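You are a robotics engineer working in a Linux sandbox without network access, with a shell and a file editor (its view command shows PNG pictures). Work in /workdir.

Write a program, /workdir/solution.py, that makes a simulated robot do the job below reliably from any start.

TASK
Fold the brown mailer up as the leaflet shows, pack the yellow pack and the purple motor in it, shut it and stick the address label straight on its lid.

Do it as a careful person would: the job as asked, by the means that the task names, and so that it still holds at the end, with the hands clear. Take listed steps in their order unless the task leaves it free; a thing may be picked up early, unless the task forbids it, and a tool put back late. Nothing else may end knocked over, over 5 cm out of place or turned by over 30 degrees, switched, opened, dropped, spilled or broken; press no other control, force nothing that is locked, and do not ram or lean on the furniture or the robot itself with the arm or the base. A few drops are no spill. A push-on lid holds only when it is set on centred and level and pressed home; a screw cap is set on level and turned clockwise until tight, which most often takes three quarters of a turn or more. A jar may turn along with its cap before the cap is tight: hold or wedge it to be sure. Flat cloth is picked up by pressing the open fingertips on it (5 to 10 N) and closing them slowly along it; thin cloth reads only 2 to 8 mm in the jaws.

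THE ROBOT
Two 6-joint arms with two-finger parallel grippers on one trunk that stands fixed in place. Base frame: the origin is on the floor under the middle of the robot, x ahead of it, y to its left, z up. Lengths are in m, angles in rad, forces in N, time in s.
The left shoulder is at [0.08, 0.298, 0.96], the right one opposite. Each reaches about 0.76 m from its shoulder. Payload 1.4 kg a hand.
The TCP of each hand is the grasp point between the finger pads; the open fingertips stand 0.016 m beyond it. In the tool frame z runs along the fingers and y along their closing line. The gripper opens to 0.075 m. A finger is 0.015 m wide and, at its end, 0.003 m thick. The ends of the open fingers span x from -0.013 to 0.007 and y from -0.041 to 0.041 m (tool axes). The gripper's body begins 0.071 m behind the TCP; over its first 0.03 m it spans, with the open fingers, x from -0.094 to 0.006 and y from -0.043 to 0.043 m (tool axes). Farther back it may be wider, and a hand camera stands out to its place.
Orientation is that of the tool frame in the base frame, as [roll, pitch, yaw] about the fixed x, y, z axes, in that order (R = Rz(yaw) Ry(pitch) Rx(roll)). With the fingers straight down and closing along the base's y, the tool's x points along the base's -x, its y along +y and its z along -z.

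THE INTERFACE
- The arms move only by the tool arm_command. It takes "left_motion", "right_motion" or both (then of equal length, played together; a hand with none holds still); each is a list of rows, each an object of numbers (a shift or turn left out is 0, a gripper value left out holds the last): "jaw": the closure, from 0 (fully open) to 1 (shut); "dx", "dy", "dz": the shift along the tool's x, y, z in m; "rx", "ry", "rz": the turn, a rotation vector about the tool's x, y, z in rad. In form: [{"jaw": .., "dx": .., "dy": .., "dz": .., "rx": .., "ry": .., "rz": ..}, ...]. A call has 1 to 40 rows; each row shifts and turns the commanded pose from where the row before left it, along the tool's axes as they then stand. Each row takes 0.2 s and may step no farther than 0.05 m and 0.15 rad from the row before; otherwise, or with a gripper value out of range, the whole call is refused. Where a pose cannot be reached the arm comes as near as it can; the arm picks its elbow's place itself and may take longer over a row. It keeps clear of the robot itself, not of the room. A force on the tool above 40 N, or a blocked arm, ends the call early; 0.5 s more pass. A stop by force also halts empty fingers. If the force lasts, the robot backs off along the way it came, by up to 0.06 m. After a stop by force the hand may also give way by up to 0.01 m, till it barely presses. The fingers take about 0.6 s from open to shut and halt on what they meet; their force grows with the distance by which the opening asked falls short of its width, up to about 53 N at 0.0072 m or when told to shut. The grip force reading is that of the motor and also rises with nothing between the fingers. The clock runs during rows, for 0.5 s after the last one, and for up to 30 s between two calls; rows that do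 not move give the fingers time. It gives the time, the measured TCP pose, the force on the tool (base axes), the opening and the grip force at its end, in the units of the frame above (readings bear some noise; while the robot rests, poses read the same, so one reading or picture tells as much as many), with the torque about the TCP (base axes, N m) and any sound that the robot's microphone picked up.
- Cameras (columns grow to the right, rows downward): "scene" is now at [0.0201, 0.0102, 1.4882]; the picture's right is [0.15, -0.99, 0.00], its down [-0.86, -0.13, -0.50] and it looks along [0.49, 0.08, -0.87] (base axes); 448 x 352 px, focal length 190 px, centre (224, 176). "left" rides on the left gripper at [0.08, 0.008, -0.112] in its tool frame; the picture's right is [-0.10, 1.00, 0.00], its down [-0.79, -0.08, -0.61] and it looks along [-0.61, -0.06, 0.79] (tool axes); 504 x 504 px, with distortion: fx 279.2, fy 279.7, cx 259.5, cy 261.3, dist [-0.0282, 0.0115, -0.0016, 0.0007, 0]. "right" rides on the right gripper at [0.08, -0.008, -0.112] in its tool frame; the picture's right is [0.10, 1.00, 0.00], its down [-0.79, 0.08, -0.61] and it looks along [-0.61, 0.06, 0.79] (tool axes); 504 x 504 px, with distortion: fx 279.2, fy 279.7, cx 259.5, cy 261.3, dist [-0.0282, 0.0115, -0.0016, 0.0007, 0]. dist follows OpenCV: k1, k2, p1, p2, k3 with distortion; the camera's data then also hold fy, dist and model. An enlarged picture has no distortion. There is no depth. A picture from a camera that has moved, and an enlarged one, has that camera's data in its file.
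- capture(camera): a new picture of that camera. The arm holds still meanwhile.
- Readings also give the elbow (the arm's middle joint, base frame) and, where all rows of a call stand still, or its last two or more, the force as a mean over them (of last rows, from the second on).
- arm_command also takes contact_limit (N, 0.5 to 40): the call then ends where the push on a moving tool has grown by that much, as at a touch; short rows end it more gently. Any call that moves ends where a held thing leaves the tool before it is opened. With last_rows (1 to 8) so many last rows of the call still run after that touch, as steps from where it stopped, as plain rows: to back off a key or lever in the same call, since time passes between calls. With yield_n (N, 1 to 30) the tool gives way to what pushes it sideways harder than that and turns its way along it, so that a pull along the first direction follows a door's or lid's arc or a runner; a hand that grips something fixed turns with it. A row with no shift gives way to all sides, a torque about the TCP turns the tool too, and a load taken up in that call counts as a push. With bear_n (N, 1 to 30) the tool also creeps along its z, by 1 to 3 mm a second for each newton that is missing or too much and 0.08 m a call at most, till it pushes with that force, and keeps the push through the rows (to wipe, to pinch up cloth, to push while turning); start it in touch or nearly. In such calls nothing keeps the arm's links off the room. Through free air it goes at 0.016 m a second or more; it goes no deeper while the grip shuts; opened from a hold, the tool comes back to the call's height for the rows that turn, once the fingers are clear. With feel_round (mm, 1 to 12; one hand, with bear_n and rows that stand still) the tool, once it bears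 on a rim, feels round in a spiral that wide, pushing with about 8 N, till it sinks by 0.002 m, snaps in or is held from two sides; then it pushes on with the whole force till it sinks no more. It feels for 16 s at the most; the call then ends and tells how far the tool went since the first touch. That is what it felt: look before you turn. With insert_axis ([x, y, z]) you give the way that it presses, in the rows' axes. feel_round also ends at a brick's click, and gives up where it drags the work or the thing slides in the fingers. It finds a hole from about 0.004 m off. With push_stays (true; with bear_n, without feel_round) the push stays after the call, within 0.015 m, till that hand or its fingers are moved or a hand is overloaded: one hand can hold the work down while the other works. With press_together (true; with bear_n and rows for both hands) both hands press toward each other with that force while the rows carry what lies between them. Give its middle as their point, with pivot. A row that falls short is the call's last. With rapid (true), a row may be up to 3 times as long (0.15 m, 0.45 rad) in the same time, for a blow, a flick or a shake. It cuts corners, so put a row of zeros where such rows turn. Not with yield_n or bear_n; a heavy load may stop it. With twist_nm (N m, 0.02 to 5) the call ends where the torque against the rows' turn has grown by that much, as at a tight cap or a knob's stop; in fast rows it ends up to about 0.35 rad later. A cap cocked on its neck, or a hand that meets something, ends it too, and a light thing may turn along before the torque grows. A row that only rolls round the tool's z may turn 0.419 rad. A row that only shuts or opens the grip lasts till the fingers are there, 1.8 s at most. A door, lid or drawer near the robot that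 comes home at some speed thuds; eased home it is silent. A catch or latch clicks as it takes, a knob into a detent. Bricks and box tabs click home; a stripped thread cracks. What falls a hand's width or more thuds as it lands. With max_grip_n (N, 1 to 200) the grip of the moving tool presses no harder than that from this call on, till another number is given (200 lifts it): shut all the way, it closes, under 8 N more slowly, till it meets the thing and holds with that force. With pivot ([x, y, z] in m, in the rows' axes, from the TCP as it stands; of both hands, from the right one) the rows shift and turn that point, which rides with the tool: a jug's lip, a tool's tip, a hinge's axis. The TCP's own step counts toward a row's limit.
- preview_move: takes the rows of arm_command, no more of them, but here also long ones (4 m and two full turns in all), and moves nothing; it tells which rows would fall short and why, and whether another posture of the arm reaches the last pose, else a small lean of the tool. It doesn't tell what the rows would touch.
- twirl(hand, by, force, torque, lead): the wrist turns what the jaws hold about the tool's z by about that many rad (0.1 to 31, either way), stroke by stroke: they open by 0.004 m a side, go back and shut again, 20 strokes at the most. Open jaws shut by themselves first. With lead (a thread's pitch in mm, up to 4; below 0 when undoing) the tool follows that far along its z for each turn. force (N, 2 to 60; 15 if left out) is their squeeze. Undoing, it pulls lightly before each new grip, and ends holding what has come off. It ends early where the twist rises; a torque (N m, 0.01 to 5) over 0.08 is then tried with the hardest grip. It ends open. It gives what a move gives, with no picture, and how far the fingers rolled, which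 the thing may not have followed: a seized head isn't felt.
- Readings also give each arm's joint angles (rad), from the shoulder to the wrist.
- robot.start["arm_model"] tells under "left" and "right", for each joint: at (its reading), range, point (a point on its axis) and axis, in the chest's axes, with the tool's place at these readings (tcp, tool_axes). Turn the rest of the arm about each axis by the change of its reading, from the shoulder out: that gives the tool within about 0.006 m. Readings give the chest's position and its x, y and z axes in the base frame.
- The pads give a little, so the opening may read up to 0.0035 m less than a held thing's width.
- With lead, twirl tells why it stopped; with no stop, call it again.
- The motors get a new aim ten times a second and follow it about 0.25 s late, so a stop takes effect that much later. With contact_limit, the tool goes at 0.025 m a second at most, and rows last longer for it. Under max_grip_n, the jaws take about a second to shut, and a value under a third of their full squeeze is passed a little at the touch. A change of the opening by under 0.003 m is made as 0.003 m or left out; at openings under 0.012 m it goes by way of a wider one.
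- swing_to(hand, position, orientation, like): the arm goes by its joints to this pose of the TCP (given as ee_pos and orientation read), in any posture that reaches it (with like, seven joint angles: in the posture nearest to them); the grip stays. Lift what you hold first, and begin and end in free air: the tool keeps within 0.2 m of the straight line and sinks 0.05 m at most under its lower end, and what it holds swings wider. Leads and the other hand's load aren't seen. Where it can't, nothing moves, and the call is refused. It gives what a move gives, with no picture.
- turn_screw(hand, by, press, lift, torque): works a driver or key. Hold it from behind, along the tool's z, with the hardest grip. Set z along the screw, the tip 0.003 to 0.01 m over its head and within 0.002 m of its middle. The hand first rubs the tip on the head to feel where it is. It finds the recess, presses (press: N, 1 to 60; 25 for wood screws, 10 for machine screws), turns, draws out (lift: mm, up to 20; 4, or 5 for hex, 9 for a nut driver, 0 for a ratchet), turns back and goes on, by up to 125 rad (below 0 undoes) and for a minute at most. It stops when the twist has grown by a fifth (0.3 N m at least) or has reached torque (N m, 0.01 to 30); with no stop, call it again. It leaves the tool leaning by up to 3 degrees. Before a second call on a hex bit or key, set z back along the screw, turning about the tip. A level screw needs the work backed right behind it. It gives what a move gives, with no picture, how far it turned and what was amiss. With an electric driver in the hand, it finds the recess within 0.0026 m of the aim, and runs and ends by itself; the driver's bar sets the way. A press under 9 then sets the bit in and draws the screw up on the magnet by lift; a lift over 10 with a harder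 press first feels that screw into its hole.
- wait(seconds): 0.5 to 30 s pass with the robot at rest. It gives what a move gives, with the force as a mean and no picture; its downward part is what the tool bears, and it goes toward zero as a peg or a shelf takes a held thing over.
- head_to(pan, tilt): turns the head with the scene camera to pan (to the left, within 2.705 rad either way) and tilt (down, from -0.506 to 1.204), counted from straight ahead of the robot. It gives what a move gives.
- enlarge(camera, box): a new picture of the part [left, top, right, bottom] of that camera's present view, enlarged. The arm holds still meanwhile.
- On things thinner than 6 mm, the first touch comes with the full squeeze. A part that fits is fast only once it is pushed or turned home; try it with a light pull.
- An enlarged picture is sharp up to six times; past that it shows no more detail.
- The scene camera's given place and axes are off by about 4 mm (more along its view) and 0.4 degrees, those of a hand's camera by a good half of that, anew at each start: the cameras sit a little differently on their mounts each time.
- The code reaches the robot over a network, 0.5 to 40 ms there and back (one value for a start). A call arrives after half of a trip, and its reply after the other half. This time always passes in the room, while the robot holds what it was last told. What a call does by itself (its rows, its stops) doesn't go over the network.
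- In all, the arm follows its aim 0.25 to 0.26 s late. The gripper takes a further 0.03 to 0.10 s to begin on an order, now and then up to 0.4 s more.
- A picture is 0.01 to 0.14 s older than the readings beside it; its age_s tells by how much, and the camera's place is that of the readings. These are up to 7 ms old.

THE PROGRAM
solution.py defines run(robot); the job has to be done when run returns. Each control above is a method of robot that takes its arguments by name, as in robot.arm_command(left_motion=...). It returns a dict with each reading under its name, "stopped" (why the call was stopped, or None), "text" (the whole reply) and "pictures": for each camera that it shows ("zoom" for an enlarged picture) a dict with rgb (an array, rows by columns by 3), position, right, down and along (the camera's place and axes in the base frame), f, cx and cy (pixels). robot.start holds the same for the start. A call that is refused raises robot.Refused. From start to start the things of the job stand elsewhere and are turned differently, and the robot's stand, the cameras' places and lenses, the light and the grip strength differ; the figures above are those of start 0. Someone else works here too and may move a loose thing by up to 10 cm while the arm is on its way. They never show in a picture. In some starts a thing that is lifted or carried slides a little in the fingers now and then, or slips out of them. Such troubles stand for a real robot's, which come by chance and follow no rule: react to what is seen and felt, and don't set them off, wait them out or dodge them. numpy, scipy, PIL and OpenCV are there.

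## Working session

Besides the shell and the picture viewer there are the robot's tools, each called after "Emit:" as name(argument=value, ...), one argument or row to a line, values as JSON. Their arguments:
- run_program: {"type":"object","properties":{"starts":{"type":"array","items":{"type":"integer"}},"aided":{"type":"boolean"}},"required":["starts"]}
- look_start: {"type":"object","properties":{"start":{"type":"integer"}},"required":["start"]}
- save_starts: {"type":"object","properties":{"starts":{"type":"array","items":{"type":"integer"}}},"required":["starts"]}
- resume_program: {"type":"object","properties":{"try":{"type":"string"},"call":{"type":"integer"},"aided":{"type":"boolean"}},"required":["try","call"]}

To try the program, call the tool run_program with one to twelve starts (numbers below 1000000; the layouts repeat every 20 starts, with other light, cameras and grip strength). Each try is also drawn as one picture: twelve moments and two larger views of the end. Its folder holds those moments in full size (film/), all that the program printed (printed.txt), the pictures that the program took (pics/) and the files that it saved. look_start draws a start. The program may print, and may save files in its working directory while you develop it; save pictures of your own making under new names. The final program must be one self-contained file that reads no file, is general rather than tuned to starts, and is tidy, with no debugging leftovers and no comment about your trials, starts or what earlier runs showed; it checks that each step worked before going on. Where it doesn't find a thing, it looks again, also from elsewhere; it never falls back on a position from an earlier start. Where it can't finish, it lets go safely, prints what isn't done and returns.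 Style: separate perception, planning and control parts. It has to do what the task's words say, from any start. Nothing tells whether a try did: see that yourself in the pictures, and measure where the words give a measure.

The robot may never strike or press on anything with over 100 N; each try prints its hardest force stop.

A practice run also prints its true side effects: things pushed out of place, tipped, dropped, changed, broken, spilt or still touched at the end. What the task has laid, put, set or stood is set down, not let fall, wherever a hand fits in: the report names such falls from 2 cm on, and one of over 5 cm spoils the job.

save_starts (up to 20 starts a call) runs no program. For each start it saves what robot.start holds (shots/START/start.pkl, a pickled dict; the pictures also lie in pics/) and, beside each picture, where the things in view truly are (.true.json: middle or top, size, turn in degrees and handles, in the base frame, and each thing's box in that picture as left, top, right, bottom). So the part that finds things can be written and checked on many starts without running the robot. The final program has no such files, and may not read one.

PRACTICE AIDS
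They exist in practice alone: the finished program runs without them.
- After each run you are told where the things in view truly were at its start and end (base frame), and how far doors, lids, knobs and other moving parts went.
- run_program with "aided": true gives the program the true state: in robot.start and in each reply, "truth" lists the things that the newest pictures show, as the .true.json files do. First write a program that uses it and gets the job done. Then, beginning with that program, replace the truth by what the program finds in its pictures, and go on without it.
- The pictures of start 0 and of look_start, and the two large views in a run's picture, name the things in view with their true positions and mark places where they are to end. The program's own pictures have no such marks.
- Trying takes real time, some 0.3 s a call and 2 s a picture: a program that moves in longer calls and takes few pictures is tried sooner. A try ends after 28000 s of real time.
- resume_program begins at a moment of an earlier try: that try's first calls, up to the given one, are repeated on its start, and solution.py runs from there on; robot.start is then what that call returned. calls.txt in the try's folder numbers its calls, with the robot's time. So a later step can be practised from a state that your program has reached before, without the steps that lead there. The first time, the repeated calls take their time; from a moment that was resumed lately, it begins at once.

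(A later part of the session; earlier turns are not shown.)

Emit:
run_program(
  starts=[50005,50022,50037,50040,50061,50083,50106,50127,50149,50171,50193,50216],
)

```text
start 50005: the program ran to its end; ended at 1365 s after 563 calls; force stops 0; side effects: none; picture: runs/087_start50005/film.png
truly, at the start (base frame, m): brown mailer middle [0.429, 0.019, 0.75], turned -107.0 degrees; yellow pack middle [0.436, 0.324, 0.762], turned 61.0 degrees; brown mailer inside top [0.433, 0.018, 0.752], turned -107.0 degrees; purple motor middle [0.647, 0.181, 0.767], turned -150.0 degrees; address label middle [0.461, -0.306, 0.824], turned -90.0 degrees; brown mailer right front ear middle [0.321, -0.055, 0.75], turned to -0.0 degrees (shut 90.0, open 0.0); brown mailer right wall top middle [0.386, -0.126, 0.75], turned to -0.0 degrees (shut 90.0, open 0.0); brown mailer right inner wall middle [0.376, -0.16, 0.75], turned to -0.0 degrees (shut 90.0, open 0.0); brown mailer right outer wall middle [0.396, -0.092, 0.75], turned to 0.0 degrees (shut 90.0, open 0.0); brown mailer front wall middle [0.349, 0.043, 0.75], turned to 0.0 degrees (shut 90.0, open 0.0); brown mailer right back ear middle [0.479, -0.103, 0.75], turned to 0.0 degrees (shut 90.0, open 0.0); brown mailer left front ear middle [0.38, 0.141, 0.75], turned to -0.0 degrees (shut 90.0, open 0.0); brown mailer back wall middle [0.51, -0.005, 0.75], turned to -0.0 degrees (shut 90.0, open 0.0); brown mailer right lid wing middle [0.561, -0.12, 0.75], turned to 0.0 degrees (shut 90.0, open 0.0); label feeder middle [0.504, -0.305, 0.786], turned -90.0 degrees; parcel board middle [0.531, 0.01, 0.744], turned -90.0 degrees
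truly, at the end (base frame, m): purple motor middle [0.455, 0.014, 0.77], turned 177.0 degrees; address label middle [0.454, -0.022, 0.815], turned -94.0 degrees; label feeder middle [0.504, -0.305, 0.786], turned -90.0 degrees
truly, parts that move: brown mailer right front ear turns from 90 (shut) to 0 (open) degrees: -0 at the start, -12.9 to 171 on the way, 89.4 at the end; brown mailer right wall top turns from 90 (shut) to 0 (open) degrees: -0 at the start, -0 to 98.2 on the way, 90.3 at the end; brown mailer right inner wall turns from 90 (shut) to 0 (open) degrees: -0 at the start, -0 to 110.7 on the way, 89 at the end; brown mailer right outer wall turns from 90 (shut) to 0 (open) degrees: 0 at the start, 0 to 90.4 on the way, 89.6 at the end; brown mailer front wall turns from 90 (shut) to 0 (open) degrees: 0 at the start, 0 to 141.2 on the way, 89.2 at the end; brown mailer right back ear turns from 90 (shut) to 0 (open) degrees: 0 at the start, -39.6 to 150.9 on the way, 89.5 at the end; brown mailer left front ear turns from 90 (shut) to 0 (open) degrees: -0 at the start, -12.9 to 166.7 on the way, 89.5 at the end; brown mailer back wall turns from 90 (shut) to 0 (open) degrees: -0 at the start, -0 to 151.1 on the way, 91.1 at the end
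Trouble: the motor has been moved
The mailer is packed, shut and labelled.

start 50022: the program ran to its end; ended at 1280 s after 502 calls; force stops 0; side effects: none; picture: runs/087_start50022/film.png
truly, at the start (base frame, m): brown mailer middle [0.483, 0.034, 0.75], turned 43.0 degrees; yellow pack middle [0.574, 0.303, 0.762], turned -67.0 degrees; brown mailer inside top [0.481, 0.037, 0.752], turned 43.0 degrees; purple motor middle [0.33, 0.331, 0.767], turned 87.0 degrees; address label middle [0.416, -0.242, 0.824], turned -90.0 degrees; brown mailer tuck flap middle [0.316, 0.213, 0.75], turned to -0.0 degrees (shut 90.0, open 0.0); brown mailer lid middle [0.37, 0.156, 0.75], turned to -0.0 degrees (shut 90.0, open 0.0); brown mailer left inner wall middle [0.347, -0.094, 0.75], turned to -0.0 degrees (shut 90.0, open 0.0); brown mailer right lid wing middle [0.44, 0.221, 0.75], turned to 0.0 degrees (shut 90.0, open 0.0); brown mailer left wall top middle [0.373, -0.07, 0.75], turned to -0.0 degrees (shut 90.0, open 0.0); brown mailer left back ear middle [0.352, 0.024, 0.75], turned to 0.0 degrees (shut 90.0, open 0.0); brown mailer left lid wing middle [0.3, 0.09, 0.75], turned to 0.0 degrees (shut 90.0, open 0.0); brown mailer back wall middle [0.426, 0.096, 0.75], turned to -0.0 degrees (shut 90.0, open 0.0); brown mailer left outer wall middle [0.399, -0.045, 0.75], turned to -0.0 degrees (shut 90.0, open 0.0); brown mailer right back ear middle [0.502, 0.164, 0.75], turned to 0.0 degrees (shut 90.0, open 0.0); parcel board middle [0.487, 0.073, 0.744], turned -90.0 degrees
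truly, at the end (base frame, m): purple motor middle [0.442, 0.012, 0.77], turned -4.0 degrees; address label middle [0.445, -0.025, 0.815], turned -97.0 degrees; label feeder middle [0.459, -0.242, 0.786], turned -90.0 degrees; model lighthouse middle [0.59, -0.71, 0.866], turned -90.0 degrees; teal platter middle [0.59, -0.71, 0.814], turned -90.0 degrees
truly, parts that move: brown mailer tuck flap turns from 90 (shut) to 0 (open) degrees: -0 at the start, -2.6 to 88.1 on the way, 88.1 at the end; brown mailer lid turns from 90 (shut) to 0 (open) degrees: -0 at the start, -7.6 to 91.5 on the way, 91.5 at the end; brown mailer left inner wall turns from 90 (shut) to 0 (open) degrees: -0 at the start, -0 to 111 on the way, 87.7 at the end; brown mailer right lid wing turns from 90 (shut) to 0 (open) degrees: 0 at the start, -1.1 to 162.8 on the way, 96.7 at the end; brown mailer left wall top turns from 90 (shut) to 0 (open) degrees: -0 at the start, -0 to 98.2 on the way, 91.7 at the end; brown mailer left back ear turns from 90 (shut) to 0 (open) degrees: 0 at the start, -46.1 to 159.3 on the way, 89.5 at the end; brown mailer left lid wing turns from 90 (shut) to 0 (open) degrees: 0 at the start, 0 to 166.4 on the way, 98.9 at the end; brown mailer back wall turns from 90 (shut) to 0 (open) degrees: -0 at the start, -0 to 152.8 on the way, 91.2 at the end
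The mailer is packed, shut and labelled.

start 50037: the program ran to its end; ended at 1211 s after 511 calls; force stops 0; side effects: none; picture: runs/087_start50037/film.png
truly, at the start (base frame, m): brown mailer middle [0.519, -0.087, 0.75], turned 32.0 degrees; yellow pack middle [0.679, 0.183, 0.762], turned -111.0 degrees; brown mailer inside top [0.517, -0.084, 0.752], turned 32.0 degrees; purple motor middle [0.427, 0.308, 0.767], turned 130.0 degrees; address label middle [0.468, -0.375, 0.824], turned -90.0 degrees; brown mailer left inner wall middle [0.361, -0.186, 0.75], turned to -0.0 degrees (shut 90.0, open 0.0); brown mailer tuck flap middle [0.389, 0.121, 0.75], turned to -0.0 degrees (shut 90.0, open 0.0); brown mailer left wall top middle [0.39, -0.168, 0.75], turned to -0.0 degrees (shut 90.0, open 0.0); brown mailer left lid wing middle [0.35, 0.003, 0.75], turned to 0.0 degrees (shut 90.0, open 0.0); brown mailer left back ear middle [0.388, -0.072, 0.75], turned to 0.0 degrees (shut 90.0, open 0.0); brown mailer left outer wall middle [0.421, -0.149, 0.75], turned to -0.0 degrees (shut 90.0, open 0.0); brown mailer lid middle [0.431, 0.054, 0.75], turned to -0.0 degrees (shut 90.0, open 0.0); brown mailer left front ear middle [0.476, -0.211, 0.75], turned to -0.0 degrees (shut 90.0, open 0.0); brown mailer back wall middle [0.474, -0.016, 0.75], turned to -0.0 degrees (shut 90.0, open 0.0); brown mailer right lid wing middle [0.512, 0.105, 0.75], turned to 0.0 degrees (shut 90.0, open 0.0); parcel board middle [0.54, -0.06, 0.744], turned -90.0 degrees
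truly, at the end (base frame, m): purple motor middle [0.443, 0.03, 0.77], turned -172.0 degrees; address label middle [0.445, -0.003, 0.815], turned -82.0 degrees; label feeder middle [0.511, -0.375, 0.786], turned -90.0 degrees
truly, parts that move: brown mailer left inner wall turns from 90 (shut) to 0 (open) degrees: -0 at the start, -0 to 112 on the way, 89 at the end; brown mailer tuck flap turns from 90 (shut) to 0 (open) degrees: -0 at the start, -1.7 to 88.8 on the way, 88.1 at the end; brown mailer left wall top turns from 90 (shut) to 0 (open) degrees: -0 at the start, -0 to 97.7 on the way, 90.3 at the end; brown mailer left lid wing turns from 90 (shut) to 0 (open) degrees: 0 at the start, -0.7 to 162.5 on the way, 95.2 at the end; brown mailer left back ear turns from 90 (shut) to 0 (open) degrees: 0 at the start, -32.3 to 157.7 on the way, 89.5 at the end; brown mailer left outer wall turns from 90 (shut) to 0 (open) degrees: -0 at the start, -0 to 90.4 on the way, 89.6 at the end; brown mailer lid turns from 90 (shut) to 0 (open) degrees: -0 at the start, -8.1 to 91.5 on the way, 91.5 at the end; brown mailer left front ear turns from 90 (shut) to 0 (open) degrees: -0 at the start, -24.1 to 162.6 on the way, 89.4 at the end
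The mailer is packed, shut and labelled.

start 50040: the program ran to its end; ended at 1220 s after 492 calls; force stops 0; side effects: none; picture: runs/087_start50040/film.png
truly, at the start (base frame, m): brown mailer middle [0.392, 0.072, 0.75], turned -72.0 degrees; yellow pack middle [0.349, 0.377, 0.762], turned -173.0 degrees; brown mailer inside top [0.396, 0.073, 0.752], turned -72.0 degrees; purple motor middle [0.447, 0.413, 0.767], turned 127.0 degrees; address label middle [0.41, -0.261, 0.824], turned -90.0 degrees; brown mailer left inner wall middle [0.334, 0.25, 0.75], turned to -0.0 degrees (shut 90.0, open 0.0); brown mailer left wall top middle [0.345, 0.216, 0.75], turned to -0.0 degrees (shut 90.0, open 0.0); brown mailer left outer wall middle [0.356, 0.182, 0.75], turned to -0.0 degrees (shut 90.0, open 0.0); brown mailer left front ear middle [0.282, 0.144, 0.75], turned to -0.0 degrees (shut 90.0, open 0.0); label feeder middle [0.453, -0.261, 0.786], turned -90.0 degrees; brown mailer left back ear middle [0.439, 0.195, 0.75], turned to 0.0 degrees (shut 90.0, open 0.0); brown mailer front wall middle [0.312, 0.046, 0.75], turned to 0.0 degrees (shut 90.0, open 0.0); brown mailer left lid wing middle [0.52, 0.214, 0.75], turned to 0.0 degrees (shut 90.0, open 0.0); brown mailer back wall middle [0.472, 0.098, 0.75], turned to -0.0 degrees (shut 90.0, open 0.0); parcel board middle [0.48, 0.055, 0.744], turned -90.0 degrees; brown mailer lid middle [0.55, 0.123, 0.75], turned to -0.0 degrees (shut 90.0, open 0.0)
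truly, at the end (base frame, m): brown mailer middle [0.363, 0.134, 0.75], turned -91.0 degrees; brown mailer inside top [0.367, 0.134, 0.752], turned -91.0 degrees; purple motor middle [0.366, 0.162, 0.77], turned 179.0 degrees; address label middle [0.369, 0.122, 0.815], turned -92.0 degrees; label feeder middle [0.454, -0.261, 0.786], turned -90.0 degrees; brown mailer left wall top middle [0.365, 0.214, 0.815], turned to 90.6 degrees (shut 90.0, open 0.0); brown mailer left outer wall middle [0.365, 0.217, 0.783], turned to 89.6 degrees (shut 90.0, open 0.0); brown mailer left inner wall middle [0.365, 0.21, 0.784], turned to 88.8 degrees (shut 90.0, open 0.0); model lighthouse middle [0.59, -0.71, 0.866], turned -90.0 degrees; teal platter middle [0.59, -0.71, 0.814], turned -90.0 degrees
truly, parts that move: brown mailer left inner wall turns from 90 (shut) to 0 (open) degrees: -0 at the start, -0 to 111.4 on the way, 88.8 at the end; brown mailer left wall top turns from 90 (shut) to 0 (open) degrees: -0 at the start, -0 to 98.2 on the way, 90.6 at the end; brown mailer left outer wall turns from 90 (shut) to 0 (open) degrees: -0 at the start, -0 to 90.4 on the way, 89.6 at the end; brown mailer left front ear turns from 90 (shut) to 0 (open) degrees: -0 at the start, -13.3 to 171.7 on the way, 89.4 at the end; brown mailer left back ear turns from 90 (shut) to 0 (open) degrees: 0 at the start, -48.6 to 166.5 on the way, 89.5 at the end; brown mailer front wall turns from 90 (shut) to 0 (open) degrees: 0 at the start, 0 to 141.3 on the way, 89.2 at the end; brown mailer left lid wing turns from 90 (shut) to 0 (open) degrees: 0 at the start, 0 to 167.7 on the way, 99.7 at the end; brown mailer back wall turns from 90 (shut) to 0 (open) degrees: -0 at the start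, -0 to 153.5 on the way, 91.2 at the end
The mailer is packed, shut and labelled.

start 50061: the program ran to its end; ended at 1310 s after 557 calls; force stops 0; side effects: none; picture: runs/087_start50061/film.png
truly, at the start (base frame, m): brown mailer middle [0.465, -0.06, 0.75], turned -90.0 degrees; yellow pack middle [0.567, 0.15, 0.762], turned 59.0 degrees; brown mailer inside top [0.469, -0.06, 0.752], turned -90.0 degrees; purple motor middle [0.603, 0.313, 0.767], turned 2.0 degrees; address label middle [0.468, -0.375, 0.824], turned -90.0 degrees; brown mailer right front ear middle [0.382, -0.163, 0.75], turned to -0.0 degrees (shut 90.0, open 0.0); brown mailer front wall middle [0.381, -0.06, 0.75], turned to 0.0 degrees (shut 90.0, open 0.0); brown mailer right outer wall middle [0.465, -0.176, 0.75], turned to 0.0 degrees (shut 90.0, open 0.0); brown mailer right wall top middle [0.465, -0.212, 0.75], turned to -0.0 degrees (shut 90.0, open 0.0); brown mailer right inner wall middle [0.465, -0.247, 0.75], turned to -0.0 degrees (shut 90.0, open 0.0); brown mailer left front ear middle [0.382, 0.043, 0.75], turned to -0.0 degrees (shut 90.0, open 0.0); brown mailer right back ear middle [0.548, -0.163, 0.75], turned to 0.0 degrees (shut 90.0, open 0.0); brown mailer left outer wall middle [0.465, 0.056, 0.75], turned to -0.0 degrees (shut 90.0, open 0.0); parcel board middle [0.54, -0.06, 0.744], turned -90.0 degrees; brown mailer back wall middle [0.549, -0.06, 0.75], turned to -0.0 degrees (shut 90.0, open 0.0); brown mailer left wall top middle [0.465, 0.092, 0.75], turned to -0.0 degrees (shut 90.0, open 0.0)
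truly, at the end (base frame, m): purple motor middle [0.463, 0.04, 0.77], turned 8.0 degrees; address label middle [0.475, 0.003, 0.815], turned -86.0 degrees; label feeder middle [0.511, -0.375, 0.786], turned -90.0 degrees
truly, parts that move: brown mailer right front ear turns from 90 (shut) to 0 (open) degrees: -0 at the start, -11.1 to 168.8 on the way, 89.5 at the end; brown mailer front wall turns from 90 (shut) to 0 (open) degrees: 0 at the start, -0.2 to 140.3 on the way, 89.2 at the end; brown mailer right outer wall turns from 90 (shut) to 0 (open) degrees: 0 at the start, 0 to 90.4 on the way, 89.6 at the end; brown mailer right wall top turns from 90 (shut) to 0 (open) degrees: -0 at the start, -0 to 98 on the way, 89.9 at the end; brown mailer right inner wall turns from 90 (shut) to 0 (open) degrees: -0 at the start, -0 to 111.2 on the way, 89.5 at the end; brown mailer left front ear turns from 90 (shut) to 0 (open) degrees: -0 at the start, -11.1 to 168.7 on the way, 89.5 at the end; brown mailer right back ear turns from 90 (shut) to 0 (open) degrees: 0 at the start, -48.6 to 151.6 on the way, 89.5 at the end; brown mailer left outer wall turns from 90 (shut) to 0 (open) degrees: -0 at the start, -0 to 90.4 on the way, 89.6 at the end
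The mailer is packed, shut and labelled.

start 50083: the program ran to its end; ended at 1294 s after 538 calls; force stops 0; side effects: none; picture: runs/087_start50083/film.png
truly, at the start (base frame, m): brown mailer middle [0.415, -0.01, 0.75], turned -90.0 degrees; yellow pack middle [0.58, 0.354, 0.762], turned -41.0 degrees; brown mailer inside top [0.419, -0.01, 0.752], turned -90.0 degrees; purple motor middle [0.569, 0.187, 0.767], turned 68.0 degrees; address label middle [0.418, -0.325, 0.824], turned -90.0 degrees; brown mailer right front ear middle [0.332, -0.113, 0.75], turned to -0.0 degrees (shut 90.0, open 0.0); brown mailer right outer wall middle [0.415, -0.126, 0.75], turned to 0.0 degrees (shut 90.0, open 0.0); brown mailer right wall top middle [0.415, -0.162, 0.75], turned to -0.0 degrees (shut 90.0, open 0.0); brown mailer front wall middle [0.331, -0.01, 0.75], turned to 0.0 degrees (shut 90.0, open 0.0); brown mailer right inner wall middle [0.415, -0.197, 0.75], turned to -0.0 degrees (shut 90.0, open 0.0); brown mailer right back ear middle [0.498, -0.113, 0.75], turned to 0.0 degrees (shut 90.0, open 0.0); parcel board middle [0.49, -0.01, 0.744], turned -90.0 degrees; brown mailer left front ear middle [0.332, 0.093, 0.75], turned to -0.0 degrees (shut 90.0, open 0.0); label feeder middle [0.461, -0.325, 0.786], turned -90.0 degrees; brown mailer back wall middle [0.499, -0.01, 0.75], turned to -0.0 degrees (shut 90.0, open 0.0); brown mailer left outer wall middle [0.415, 0.106, 0.75], turned to -0.0 degrees (shut 90.0, open 0.0)
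truly, at the end (base frame, m): brown mailer middle [0.46, 0.02, 0.75], turned -86.0 degrees; purple motor middle [0.461, 0.046, 0.77], turned -175.0 degrees; address label middle [0.464, 0.007, 0.815], turned -86.0 degrees; label feeder middle [0.461, -0.325, 0.786], turned -90.0 degrees; model lighthouse middle [0.59, -0.76, 0.866], turned -90.0 degrees
truly, parts that move: brown mailer right front ear turns from 90 (shut) to 0 (open) degrees: -0 at the start, -10.4 to 164.7 on the way, 89.4 at the end; brown mailer right outer wall turns from 90 (shut) to 0 (open) degrees: 0 at the start, 0 to 90.4 on the way, 89.6 at the end; brown mailer right wall top turns from 90 (shut) to 0 (open) degrees: -0 at the start, -0 to 98.2 on the way, 90.3 at the end; brown mailer front wall turns from 90 (shut) to 0 (open) degrees: 0 at the start, 0 to 140.1 on the way, 89.2 at the end; brown mailer right inner wall turns from 90 (shut) to 0 (open) degrees: -0 at the start, -0 to 111.3 on the way, 89.1 at the end; brown mailer right back ear turns from 90 (shut) to 0 (open) degrees: 0 at the start, -50.4 to 152.9 on the way, 89.5 at the end; brown mailer left front ear turns from 90 (shut) to 0 (open) degrees: -0 at the start, -10.4 to 166.2 on the way, 89.5 at the end; brown mailer back wall turns from 90 (shut) to 0 (open) degrees: -0 at the start, -0 to 154 on the way, 91.2 at the end
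The mailer is packed, shut and labelled.

start 50106: the program ran to its end; ended at 1316 s after 528 calls; force stops 0; side effects: none; picture: runs/087_start50106/film.png
truly, at the start (base frame, m): brown mailer middle [0.463, 0.009, 0.75], turned -90.0 degrees; yellow pack middle [0.546, 0.196, 0.762], turned 177.0 degrees; brown mailer inside top [0.467, 0.009, 0.752], turned -90.0 degrees; purple motor middle [0.432, 0.369, 0.767], turned 90.0 degrees; address label middle [0.467, -0.306, 0.824], turned -90.0 degrees; brown mailer right front ear middle [0.381, -0.094, 0.75], turned to -0.0 degrees (shut 90.0, open 0.0); brown mailer left front ear middle [0.38, 0.111, 0.75], turned to -0.0 degrees (shut 90.0, open 0.0); brown mailer left inner wall middle [0.463, 0.196, 0.75], turned to -0.0 degrees (shut 90.0, open 0.0); brown mailer left wall top middle [0.463, 0.161, 0.75], turned to -0.0 degrees (shut 90.0, open 0.0); brown mailer front wall middle [0.38, 0.009, 0.75], turned to 0.0 degrees (shut 90.0, open 0.0); brown mailer left outer wall middle [0.463, 0.125, 0.75], turned to -0.0 degrees (shut 90.0, open 0.0); brown mailer right outer wall middle [0.463, -0.107, 0.75], turned to 0.0 degrees (shut 90.0, open 0.0); brown mailer right wall top middle [0.463, -0.143, 0.75], turned to -0.0 degrees (shut 90.0, open 0.0); brown mailer right inner wall middle [0.464, -0.178, 0.75], turned to -0.0 degrees (shut 90.0, open 0.0); brown mailer left back ear middle [0.546, 0.112, 0.75], turned to 0.0 degrees (shut 90.0, open 0.0); brown mailer right back ear middle [0.546, -0.094, 0.75], turned to 0.0 degrees (shut 90.0, open 0.0)
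truly, at the end (base frame, m): brown mailer middle [0.411, -0.127, 0.75], turned -85.0 degrees; purple motor middle [0.412, -0.098, 0.77], turned -174.0 degrees; address label middle [0.417, -0.133, 0.815], turned -84.0 degrees; brown mailer right wall top middle [0.418, -0.207, 0.815], turned to 90.5 degrees (shut 90.0, open 0.0); label feeder middle [0.51, -0.306, 0.786], turned -90.0 degrees; brown mailer right outer wall middle [0.418, -0.21, 0.783], turned to 89.6 degrees (shut 90.0, open 0.0); brown mailer right inner wall middle [0.418, -0.203, 0.784], turned to 88.9 degrees (shut 90.0, open 0.0); brown mailer right lid wing middle [0.419, -0.196, 0.789], turned to 94.9 degrees (shut 90.0, open 0.0); brown mailer front wall middle [0.359, -0.132, 0.783], turned to 89.2 degrees (shut 90.0, open 0.0); brown mailer lid middle [0.411, -0.127, 0.813], turned to 91.5 degrees (shut 90.0, open 0.0); brown mailer back wall middle [0.461, -0.122, 0.783], turned to 91.2 degrees (shut 90.0, open 0.0)
truly, parts that move: brown mailer right front ear turns from 90 (shut) to 0 (open) degrees: -0 at the start, -13.9 to 168.8 on the way, 89.4 at the end; brown mailer left front ear turns from 90 (shut) to 0 (open) degrees: -0 at the start, -13.9 to 167.5 on the way, 89.4 at the end; brown mailer left inner wall turns from 90 (shut) to 0 (open) degrees: -0 at the start, -0 to 111.3 on the way, 89.1 at the end; brown mailer left wall top turns from 90 (shut) to 0 (open) degrees: -0 at the start, -0.3 to 98.2 on the way, 90.2 at the end; brown mailer front wall turns from 90 (shut) to 0 (open) degrees: 0 at the start, 0 to 141.7 on the way, 89.2 at the end; brown mailer left outer wall turns from 90 (shut) to 0 (open) degrees: -0 at the start, -0 to 90.4 on the way, 89.6 at the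 end; brown mailer right outer wall turns from 90 (shut) to 0 (open) degrees: 0 at the start, 0 to 90.4 on the way, 89.6 at the end; brown mailer right wall top turns from 90 (shut) to 0 (open) degrees: -0 at the start, -0 to 98 on the way, 90.5 at the end
The mailer is packed, shut and labelled.

start 50127: the program ran to its end; ended at 1234 s after 502 calls; force stops 0; side effects: none; picture: runs/087_start50127/film.png
truly, at the start (base frame, m): brown mailer middle [0.466, 0.07, 0.75], turned -90.0 degrees; yellow pack middle [0.629, 0.262, 0.762], turned 38.0 degrees; brown mailer inside top [0.47, 0.07, 0.752], turned -90.0 degrees; purple motor middle [0.402, 0.332, 0.767], turned -21.0 degrees; address label middle [0.469, -0.245, 0.824], turned -90.0 degrees; brown mailer right front ear middle [0.384, -0.033, 0.75], turned to -0.0 degrees (shut 90.0, open 0.0); brown mailer right wall top middle [0.466, -0.082, 0.75], turned to -0.0 degrees (shut 90.0, open 0.0); brown mailer right inner wall middle [0.466, -0.117, 0.75], turned to -0.0 degrees (shut 90.0, open 0.0); brown mailer right outer wall middle [0.466, -0.046, 0.75], turned to 0.0 degrees (shut 90.0, open 0.0); brown mailer front wall middle [0.383, 0.07, 0.75], turned to 0.0 degrees (shut 90.0, open 0.0); brown mailer left front ear middle [0.384, 0.173, 0.75], turned to -0.0 degrees (shut 90.0, open 0.0); label feeder middle [0.512, -0.245, 0.786], turned -90.0 degrees; brown mailer right back ear middle [0.549, -0.033, 0.75], turned to 0.0 degrees (shut 90.0, open 0.0); brown mailer left outer wall middle [0.466, 0.186, 0.75], turned to -0.0 degrees (shut 90.0, open 0.0); brown mailer left wall top middle [0.466, 0.222, 0.75], turned to -0.0 degrees (shut 90.0, open 0.0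); brown mailer left inner wall middle [0.466, 0.257, 0.75], turned to -0.0 degrees (shut 90.0, open 0.0)
truly, at the end (base frame, m): brown mailer middle [0.422, 0.13, 0.75], turned -96.0 degrees; brown mailer inside top [0.426, 0.13, 0.752], turned -96.0 degrees; purple motor middle [0.418, 0.159, 0.77], turned -5.0 degrees; address label middle [0.426, 0.115, 0.815], turned -96.0 degrees; label feeder middle [0.513, -0.245, 0.786], turned -90.0 degrees; brown mailer left wall top middle [0.43, 0.21, 0.815], turned to 92.1 degrees (shut 90.0, open 0.0); brown mailer left outer wall middle [0.43, 0.213, 0.783], turned to 89.6 degrees (shut 90.0, open 0.0); model lighthouse middle [0.64, -0.66, 0.866], turned -90.0 degrees; brown mailer left inner wall middle [0.429, 0.206, 0.784], turned to 87.3 degrees (shut 90.0, open 0.0); brown mailer left lid wing middle [0.431, 0.201, 0.789], turned to 90.8 degrees (shut 90.0, open 0.0); teal platter middle [0.64, -0.66, 0.814], turned -90.0 degrees
truly, parts that move: brown mailer right front ear turns from 90 (shut) to 0 (open) degrees: -0 at the start, -13.1 to 162 on the way, 89.4 at the end; brown mailer right wall top turns from 90 (shut) to 0 (open) degrees: -0 at the start, -0 to 97.9 on the way, 90.2 at the end; brown mailer right inner wall turns from 90 (shut) to 0 (open) degrees: -0 at the start, -0 to 110.1 on the way, 89.1 at the end; brown mailer right outer wall turns from 90 (shut) to 0 (open) degrees: 0 at the start, 0 to 90.3 on the way, 89.6 at the end; brown mailer front wall turns from 90 (shut) to 0 (open) degrees: 0 at the start, 0 to 141.3 on the way, 89.2 at the end; brown mailer left front ear turns from 90 (shut) to 0 (open) degrees: -0 at the start, -13.1 to 172 on the way, 89.5 at the end; brown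 mailer right back ear turns from 90 (shut) to 0 (open) degrees: 0 at the start, -55.5 to 152.4 on the way, 89.5 at the end; brown mailer left outer wall turns from 90 (shut) to 0 (open) degrees: -0 at the start, -0.1 to 90.4 on the way, 89.6 at the end
The mailer is packed, shut and labelled.

start 50149: the program ran to its end; ended at 1204 s after 489 calls; force stops 0; side effects: none; picture: runs/087_start50149/film.png
truly, at the start (base frame, m): brown mailer middle [0.363, 0.134, 0.75], turned -89.0 degrees; yellow pack middle [0.534, 0.344, 0.762], turned -34.0 degrees; brown mailer inside top [0.367, 0.134, 0.752], turned -89.0 degrees; purple motor middle [0.433, 0.469, 0.767], turned 104.0 degrees; address label middle [0.369, -0.181, 0.824], turned -89.0 degrees; brown mailer right front ear middle [0.281, 0.03, 0.75], turned to -0.0 degrees (shut 90.0, open 0.0); brown mailer right wall top middle [0.364, -0.018, 0.75], turned to -0.0 degrees (shut 90.0, open 0.0); brown mailer right outer wall middle [0.364, 0.018, 0.75], turned to 0.0 degrees (shut 90.0, open 0.0); brown mailer right inner wall middle [0.364, -0.053, 0.75], turned to -0.0 degrees (shut 90.0, open 0.0); brown mailer front wall middle [0.279, 0.133, 0.75], turned to 0.0 degrees (shut 90.0, open 0.0); brown mailer right back ear middle [0.446, 0.032, 0.75], turned to 0.0 degrees (shut 90.0, open 0.0); label feeder middle [0.412, -0.181, 0.786], turned -89.0 degrees; parcel board middle [0.438, 0.134, 0.744], turned -89.0 degrees; brown mailer back wall middle [0.447, 0.135, 0.75], turned to -0.0 degrees (shut 90.0, open 0.0); brown mailer left front ear middle [0.279, 0.236, 0.75], turned to -0.0 degrees (shut 90.0, open 0.0); brown mailer right lid wing middle [0.53, 0.039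, 0.75], turned to 0.0 degrees (shut 90.0, open 0.0)
truly, at the end (base frame, m): purple motor middle [0.45, 0.019, 0.77], turned 175.0 degrees; address label middle [0.453, -0.019, 0.815], turned -95.0 degrees; model lighthouse middle [0.54, -0.61, 0.866], turned -90.0 degrees; teal platter middle [0.54, -0.61, 0.814], turned -90.0 degrees; label feeder middle [0.412, -0.181, 0.786], turned -89.0 degrees
truly, parts that move: brown mailer right front ear turns from 90 (shut) to 0 (open) degrees: -0 at the start, -11 to 165.3 on the way, 89.5 at the end; brown mailer right wall top turns from 90 (shut) to 0 (open) degrees: -0 at the start, -0 to 98.2 on the way, 91.8 at the end; brown mailer right outer wall turns from 90 (shut) to 0 (open) degrees: 0 at the start, 0 to 90.4 on the way, 89.6 at the end; brown mailer right inner wall turns from 90 (shut) to 0 (open) degrees: -0 at the start, -0 to 111.5 on the way, 87.6 at the end; brown mailer front wall turns from 90 (shut) to 0 (open) degrees: 0 at the start, 0 to 140.2 on the way, 89.2 at the end; brown mailer right back ear turns from 90 (shut) to 0 (open) degrees: 0 at the start, -30.6 to 147.2 on the way, 89.5 at the end; brown mailer back wall turns from 90 (shut) to 0 (open) degrees: -0 at the start, -0 to 149 on the way, 91.2 at the end; brown mailer left front ear turns from 90 (shut) to 0 (open) degrees: -0 at the start, -11 to 170.5 on the way, 89.5 at the end
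The mailer is packed, shut and labelled.

start 50171: the program ran to its end; ended at 1141 s after 462 calls; force stops 0; side effects: none; picture: runs/087_start50171/film.png
truly, at the start (base frame, m): brown mailer middle [0.462, 0.04, 0.75], turned -84.0 degrees; yellow pack middle [0.586, 0.347, 0.762], turned -10.0 degrees; brown mailer inside top [0.466, 0.04, 0.752], turned -84.0 degrees; purple motor middle [0.441, 0.371, 0.767], turned 5.0 degrees; address label middle [0.456, -0.301, 0.824], turned -90.0 degrees; brown mailer right front ear middle [0.391, -0.071, 0.75], turned to -0.0 degrees (shut 90.0, open 0.0); brown mailer front wall middle [0.379, 0.031, 0.75], turned to 0.0 degrees (shut 90.0, open 0.0); brown mailer right outer wall middle [0.474, -0.076, 0.75], turned to 0.0 degrees (shut 90.0, open 0.0); brown mailer left front ear middle [0.369, 0.133, 0.75], turned to -0.0 degrees (shut 90.0, open 0.0); brown mailer right wall top middle [0.478, -0.111, 0.75], turned to -0.0 degrees (shut 90.0, open 0.0); brown mailer right inner wall middle [0.482, -0.146, 0.75], turned to -0.0 degrees (shut 90.0, open 0.0); parcel board middle [0.528, 0.014, 0.744], turned -90.0 degrees; brown mailer left outer wall middle [0.449, 0.155, 0.75], turned to -0.0 degrees (shut 90.0, open 0.0); brown mailer right back ear middle [0.555, -0.053, 0.75], turned to 0.0 degrees (shut 90.0, open 0.0); brown mailer back wall middle [0.546, 0.049, 0.75], turned to -0.0 degrees (shut 90.0, open 0.0); brown mailer left wall top middle [0.446, 0.191, 0.75], turned to -0.0 degrees (shut 90.0, open 0.0)
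truly, at the end (base frame, m): purple motor middle [0.463, 0.012, 0.77], turned -2.0 degrees; address label middle [0.468, -0.026, 0.815], turned -96.0 degrees; label feeder middle [0.499, -0.301, 0.786], turned -90.0 degrees
truly, parts that move: brown mailer right front ear turns from 90 (shut) to 0 (open) degrees: -0 at the start, -13.5 to 167.6 on the way, 89.4 at the end; brown mailer front wall turns from 90 (shut) to 0 (open) degrees: 0 at the start, 0 to 141.4 on the way, 89.2 at the end; brown mailer right outer wall turns from 90 (shut) to 0 (open) degrees: 0 at the start, 0 to 90.4 on the way, 89.6 at the end; brown mailer left front ear turns from 90 (shut) to 0 (open) degrees: -0 at the start, -13.5 to 171.6 on the way, 89.4 at the end; brown mailer right wall top turns from 90 (shut) to 0 (open) degrees: -0 at the start, -0.4 to 98.2 on the way, 90.1 at the end; brown mailer right inner wall turns from 90 (shut) to 0 (open) degrees: -0 at the start, -0 to 111.7 on the way, 89.3 at the end; brown mailer left outer wall turns from 90 (shut) to 0 (open) degrees: -0 at the start, -0 to 90.4 on the way, 89.6 at the end; brown mailer right back ear turns from 90 (shut) to 0 (open) degrees: 0 at the start, -57.3 to 157.9 on the way, 89.5 at the end
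The mailer is packed, shut and labelled.

start 50193: the program ran to its end; ended at 1249 s after 484 calls; force stops 0; side effects: none; picture: runs/087_start50193/film.png
truly, at the start (base frame, m): brown mailer middle [0.415, 0.14, 0.75], turned -90.0 degrees; yellow pack middle [0.622, 0.441, 0.762], turned 162.0 degrees; brown mailer inside top [0.419, 0.14, 0.752], turned -90.0 degrees; purple motor middle [0.524, 0.321, 0.767], turned -21.0 degrees; address label middle [0.418, -0.175, 0.824], turned -90.0 degrees; brown mailer right front ear middle [0.332, 0.038, 0.75], turned to -0.0 degrees (shut 90.0, open 0.0); brown mailer right wall top middle [0.415, -0.012, 0.75], turned to -0.0 degrees (shut 90.0, open 0.0); brown mailer right inner wall middle [0.415, -0.047, 0.75], turned to -0.0 degrees (shut 90.0, open 0.0); brown mailer right outer wall middle [0.415, 0.024, 0.75], turned to 0.0 degrees (shut 90.0, open 0.0); brown mailer front wall middle [0.331, 0.14, 0.75], turned to 0.0 degrees (shut 90.0, open 0.0); brown mailer left front ear middle [0.332, 0.243, 0.75], turned to -0.0 degrees (shut 90.0, open 0.0); brown mailer left wall top middle [0.415, 0.292, 0.75], turned to -0.0 degrees (shut 90.0, open 0.0); brown mailer left outer wall middle [0.415, 0.256, 0.75], turned to -0.0 degrees (shut 90.0, open 0.0); brown mailer left inner wall middle [0.415, 0.327, 0.75], turned to -0.0 degrees (shut 90.0, open 0.0); label feeder middle [0.461, -0.175, 0.786], turned -90.0 degrees; brown mailer right back ear middle [0.498, 0.038, 0.75], turned to 0.0 degrees (shut 90.0, open 0.0)
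truly, at the end (base frame, m): brown mailer middle [0.254, -0.456, 0.741], turned 168.0 degrees; yellow pack middle [0.224, -0.47, 0.756], turned 77.0 degrees; brown mailer inside top [0.253, -0.459, 0.743], turned 168.0 degrees; purple motor middle [0.29, -0.474, 0.761], turned -101.0 degrees; address label middle [0.418, -0.175, 0.824], turned -90.0 degrees; brown mailer tuck flap middle [0.249, -0.481, 0.914], turned to 74.6 degrees (shut 90.0, open 0.0); brown mailer left lid wing middle [0.317, -0.498, 0.856], turned to 93.7 degrees (shut 90.0, open 0.0); brown mailer lid middle [0.243, -0.507, 0.856], turned to -0.6 degrees (shut 90.0, open 0.0); brown mailer right lid wing middle [0.179, -0.47, 0.856], turned to 93.8 degrees (shut 90.0, open 0.0); brown mailer left wall top middle [0.332, -0.472, 0.806], turned to 90.7 degrees (shut 90.0, open 0.0); brown mailer left inner wall middle [0.329, -0.471, 0.775], turned to 88.6 degrees (shut 90.0, open 0.0); brown mailer back wall middle [0.243, -0.506, 0.774], turned to 89.7 degrees (shut 90.0, open 0.0); brown mailer left outer wall middle [0.336, -0.472, 0.774], turned to 89.6 degrees (shut 90.0, open 0.0); brown mailer right wall top middle [0.175, -0.439, 0.807], turned to 90.0 degrees (shut 90.0, open 0.0); brown mailer front wall middle [0.264, -0.405, 0.774], turned to 89.6 degrees (shut 90.0, open 0.0); brown mailer right inner wall middle [0.179, -0.44, 0.775], turned to 89.4 degrees (shut 90.0, open 0.0)
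truly, parts that move: brown mailer right front ear turns from 90 (shut) to 0 (open) degrees: -0 at the start, -12.2 to 170.6 on the way, 89.4 at the end; brown mailer right wall top turns from 90 (shut) to 0 (open) degrees: -0 at the start, -0 to 98 on the way, 90 at the end; brown mailer right inner wall turns from 90 (shut) to 0 (open) degrees: -0 at the start, -0 to 109.9 on the way, 89.4 at the end; brown mailer right outer wall turns from 90 (shut) to 0 (open) degrees: 0 at the start, 0 to 90.4 on the way, 89.6 at the end; brown mailer front wall turns from 90 (shut) to 0 (open) degrees: 0 at the start, 0 to 140.7 on the way, 89.6 at the end; brown mailer left front ear turns from 90 (shut) to 0 (open) degrees: -0 at the start, -12.2 to 171.2 on the way, 89.4 at the end; brown mailer left wall top turns from 90 (shut) to 0 (open) degrees: -0 at the start, -0 to 98.1 on the way, 90.7 at the end; brown mailer left outer wall turns from 90 (shut) to 0 (open) degrees: -0 at the start, -0 to 90.4 on the way, 89.6 at the end
Trouble: the mailer is not in sight
Trouble: the mailer is not in sight
Not done: sticking the label on straight

start 50216: the program ran to its end; ended at 950 s after 326 calls; force stops 0; side effects: none; picture: runs/087_start50216/film.png
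truly, at the start (base frame, m): brown mailer middle [0.463, 0.169, 0.75], turned -91.0 degrees; yellow pack middle [0.624, 0.355, 0.762], turned -179.0 degrees; brown mailer inside top [0.467, 0.169, 0.752], turned -91.0 degrees; purple motor middle [0.509, 0.501, 0.767], turned -86.0 degrees; address label middle [0.463, -0.146, 0.824], turned -91.0 degrees; brown mailer right front ear middle [0.379, 0.068, 0.75], turned to -0.0 degrees (shut 90.0, open 0.0); brown mailer left front ear middle [0.381, 0.273, 0.75], turned to -0.0 degrees (shut 90.0, open 0.0); brown mailer left wall top middle [0.464, 0.321, 0.75], turned to -0.0 degrees (shut 90.0, open 0.0); brown mailer left inner wall middle [0.465, 0.356, 0.75], turned to -0.0 degrees (shut 90.0, open 0.0); brown mailer right inner wall middle [0.461, -0.017, 0.75], turned to -0.0 degrees (shut 90.0, open 0.0); brown mailer right wall top middle [0.462, 0.018, 0.75], turned to -0.0 degrees (shut 90.0, open 0.0); brown mailer left outer wall middle [0.464, 0.285, 0.75], turned to -0.0 degrees (shut 90.0, open 0.0); brown mailer right outer wall middle [0.462, 0.053, 0.75], turned to 0.0 degrees (shut 90.0, open 0.0); brown mailer front wall middle [0.379, 0.17, 0.75], turned to 0.0 degrees (shut 90.0, open 0.0); label feeder middle [0.506, -0.146, 0.786], turned -91.0 degrees; brown mailer left back ear middle [0.546, 0.271, 0.75], turned to 0.0 degrees (shut 90.0, open 0.0)
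truly, at the end (base frame, m): brown mailer middle [0.425, 0.169, 0.751], turned -89.0 degrees; yellow pack middle [0.624, 0.355, 0.762], turned -179.0 degrees; brown mailer inside top [0.429, 0.169, 0.752], turned -89.0 degrees; purple motor middle [0.509, 0.501, 0.767], turned -86.0 degrees; address label middle [0.463, -0.146, 0.824], turned -91.0 degrees; brown mailer left inner wall middle [0.423, 0.356, 0.75], turned to 0.1 degrees (shut 90.0, open 0.0); brown mailer left wall top middle [0.423, 0.321, 0.75], turned to -0.1 degrees (shut 90.0, open 0.0); brown mailer left front ear middle [0.341, 0.271, 0.751], turned to 0.0 degrees (shut 90.0, open 0.0); brown mailer left outer wall middle [0.424, 0.285, 0.751], turned to -0.0 degrees (shut 90.0, open 0.0); model lighthouse middle [0.64, -0.61, 0.866], turned -90.0 degrees; brown mailer left back ear middle [0.507, 0.273, 0.751], turned to 0.0 degrees (shut 90.0, open 0.0); teal platter middle [0.64, -0.61, 0.814], turned -90.0 degrees; brown mailer front wall middle [0.341, 0.168, 0.751], turned to 0.0 degrees (shut 90.0, open 0.0)
truly, parts that move: brown mailer right front ear turns from 90 (shut) to 0 (open) degrees: -0 at the start, -0 to -0 on the way, 0 at the end; brown mailer left front ear turns from 90 (shut) to 0 (open) degrees: -0 at the start, -0 to -0 on the way, 0 at the end; brown mailer left wall top turns from 90 (shut) to 0 (open) degrees: -0 at the start, -0.1 to -0 on the way, -0.1 at the end; brown mailer left inner wall turns from 90 (shut) to 0 (open) degrees: -0 at the start, -0 to 0.1 on the way, 0.1 at the end; brown mailer right inner wall turns from 90 (shut) to 0 (open) degrees: -0 at the start, -0 to -0 on the way, 0 at the end; brown mailer right wall top turns from 90 (shut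) to 0 (open) degrees: -0 at the start, -0 to -0 on the way, -0 at the end; brown mailer left outer wall turns from 90 (shut) to 0 (open) degrees: -0 at the start, -0 to -0 on the way, -0 at the end; brown mailer right outer wall turns from 90 (shut) to 0 (open) degrees: 0 at the start, 0 to 0 on the way, -0 at the end
Trouble: the step begin fails again and again
Not done: folding the mailer up; packing the pack; packing the motor; shutting the lid; sticking the label on straight
```

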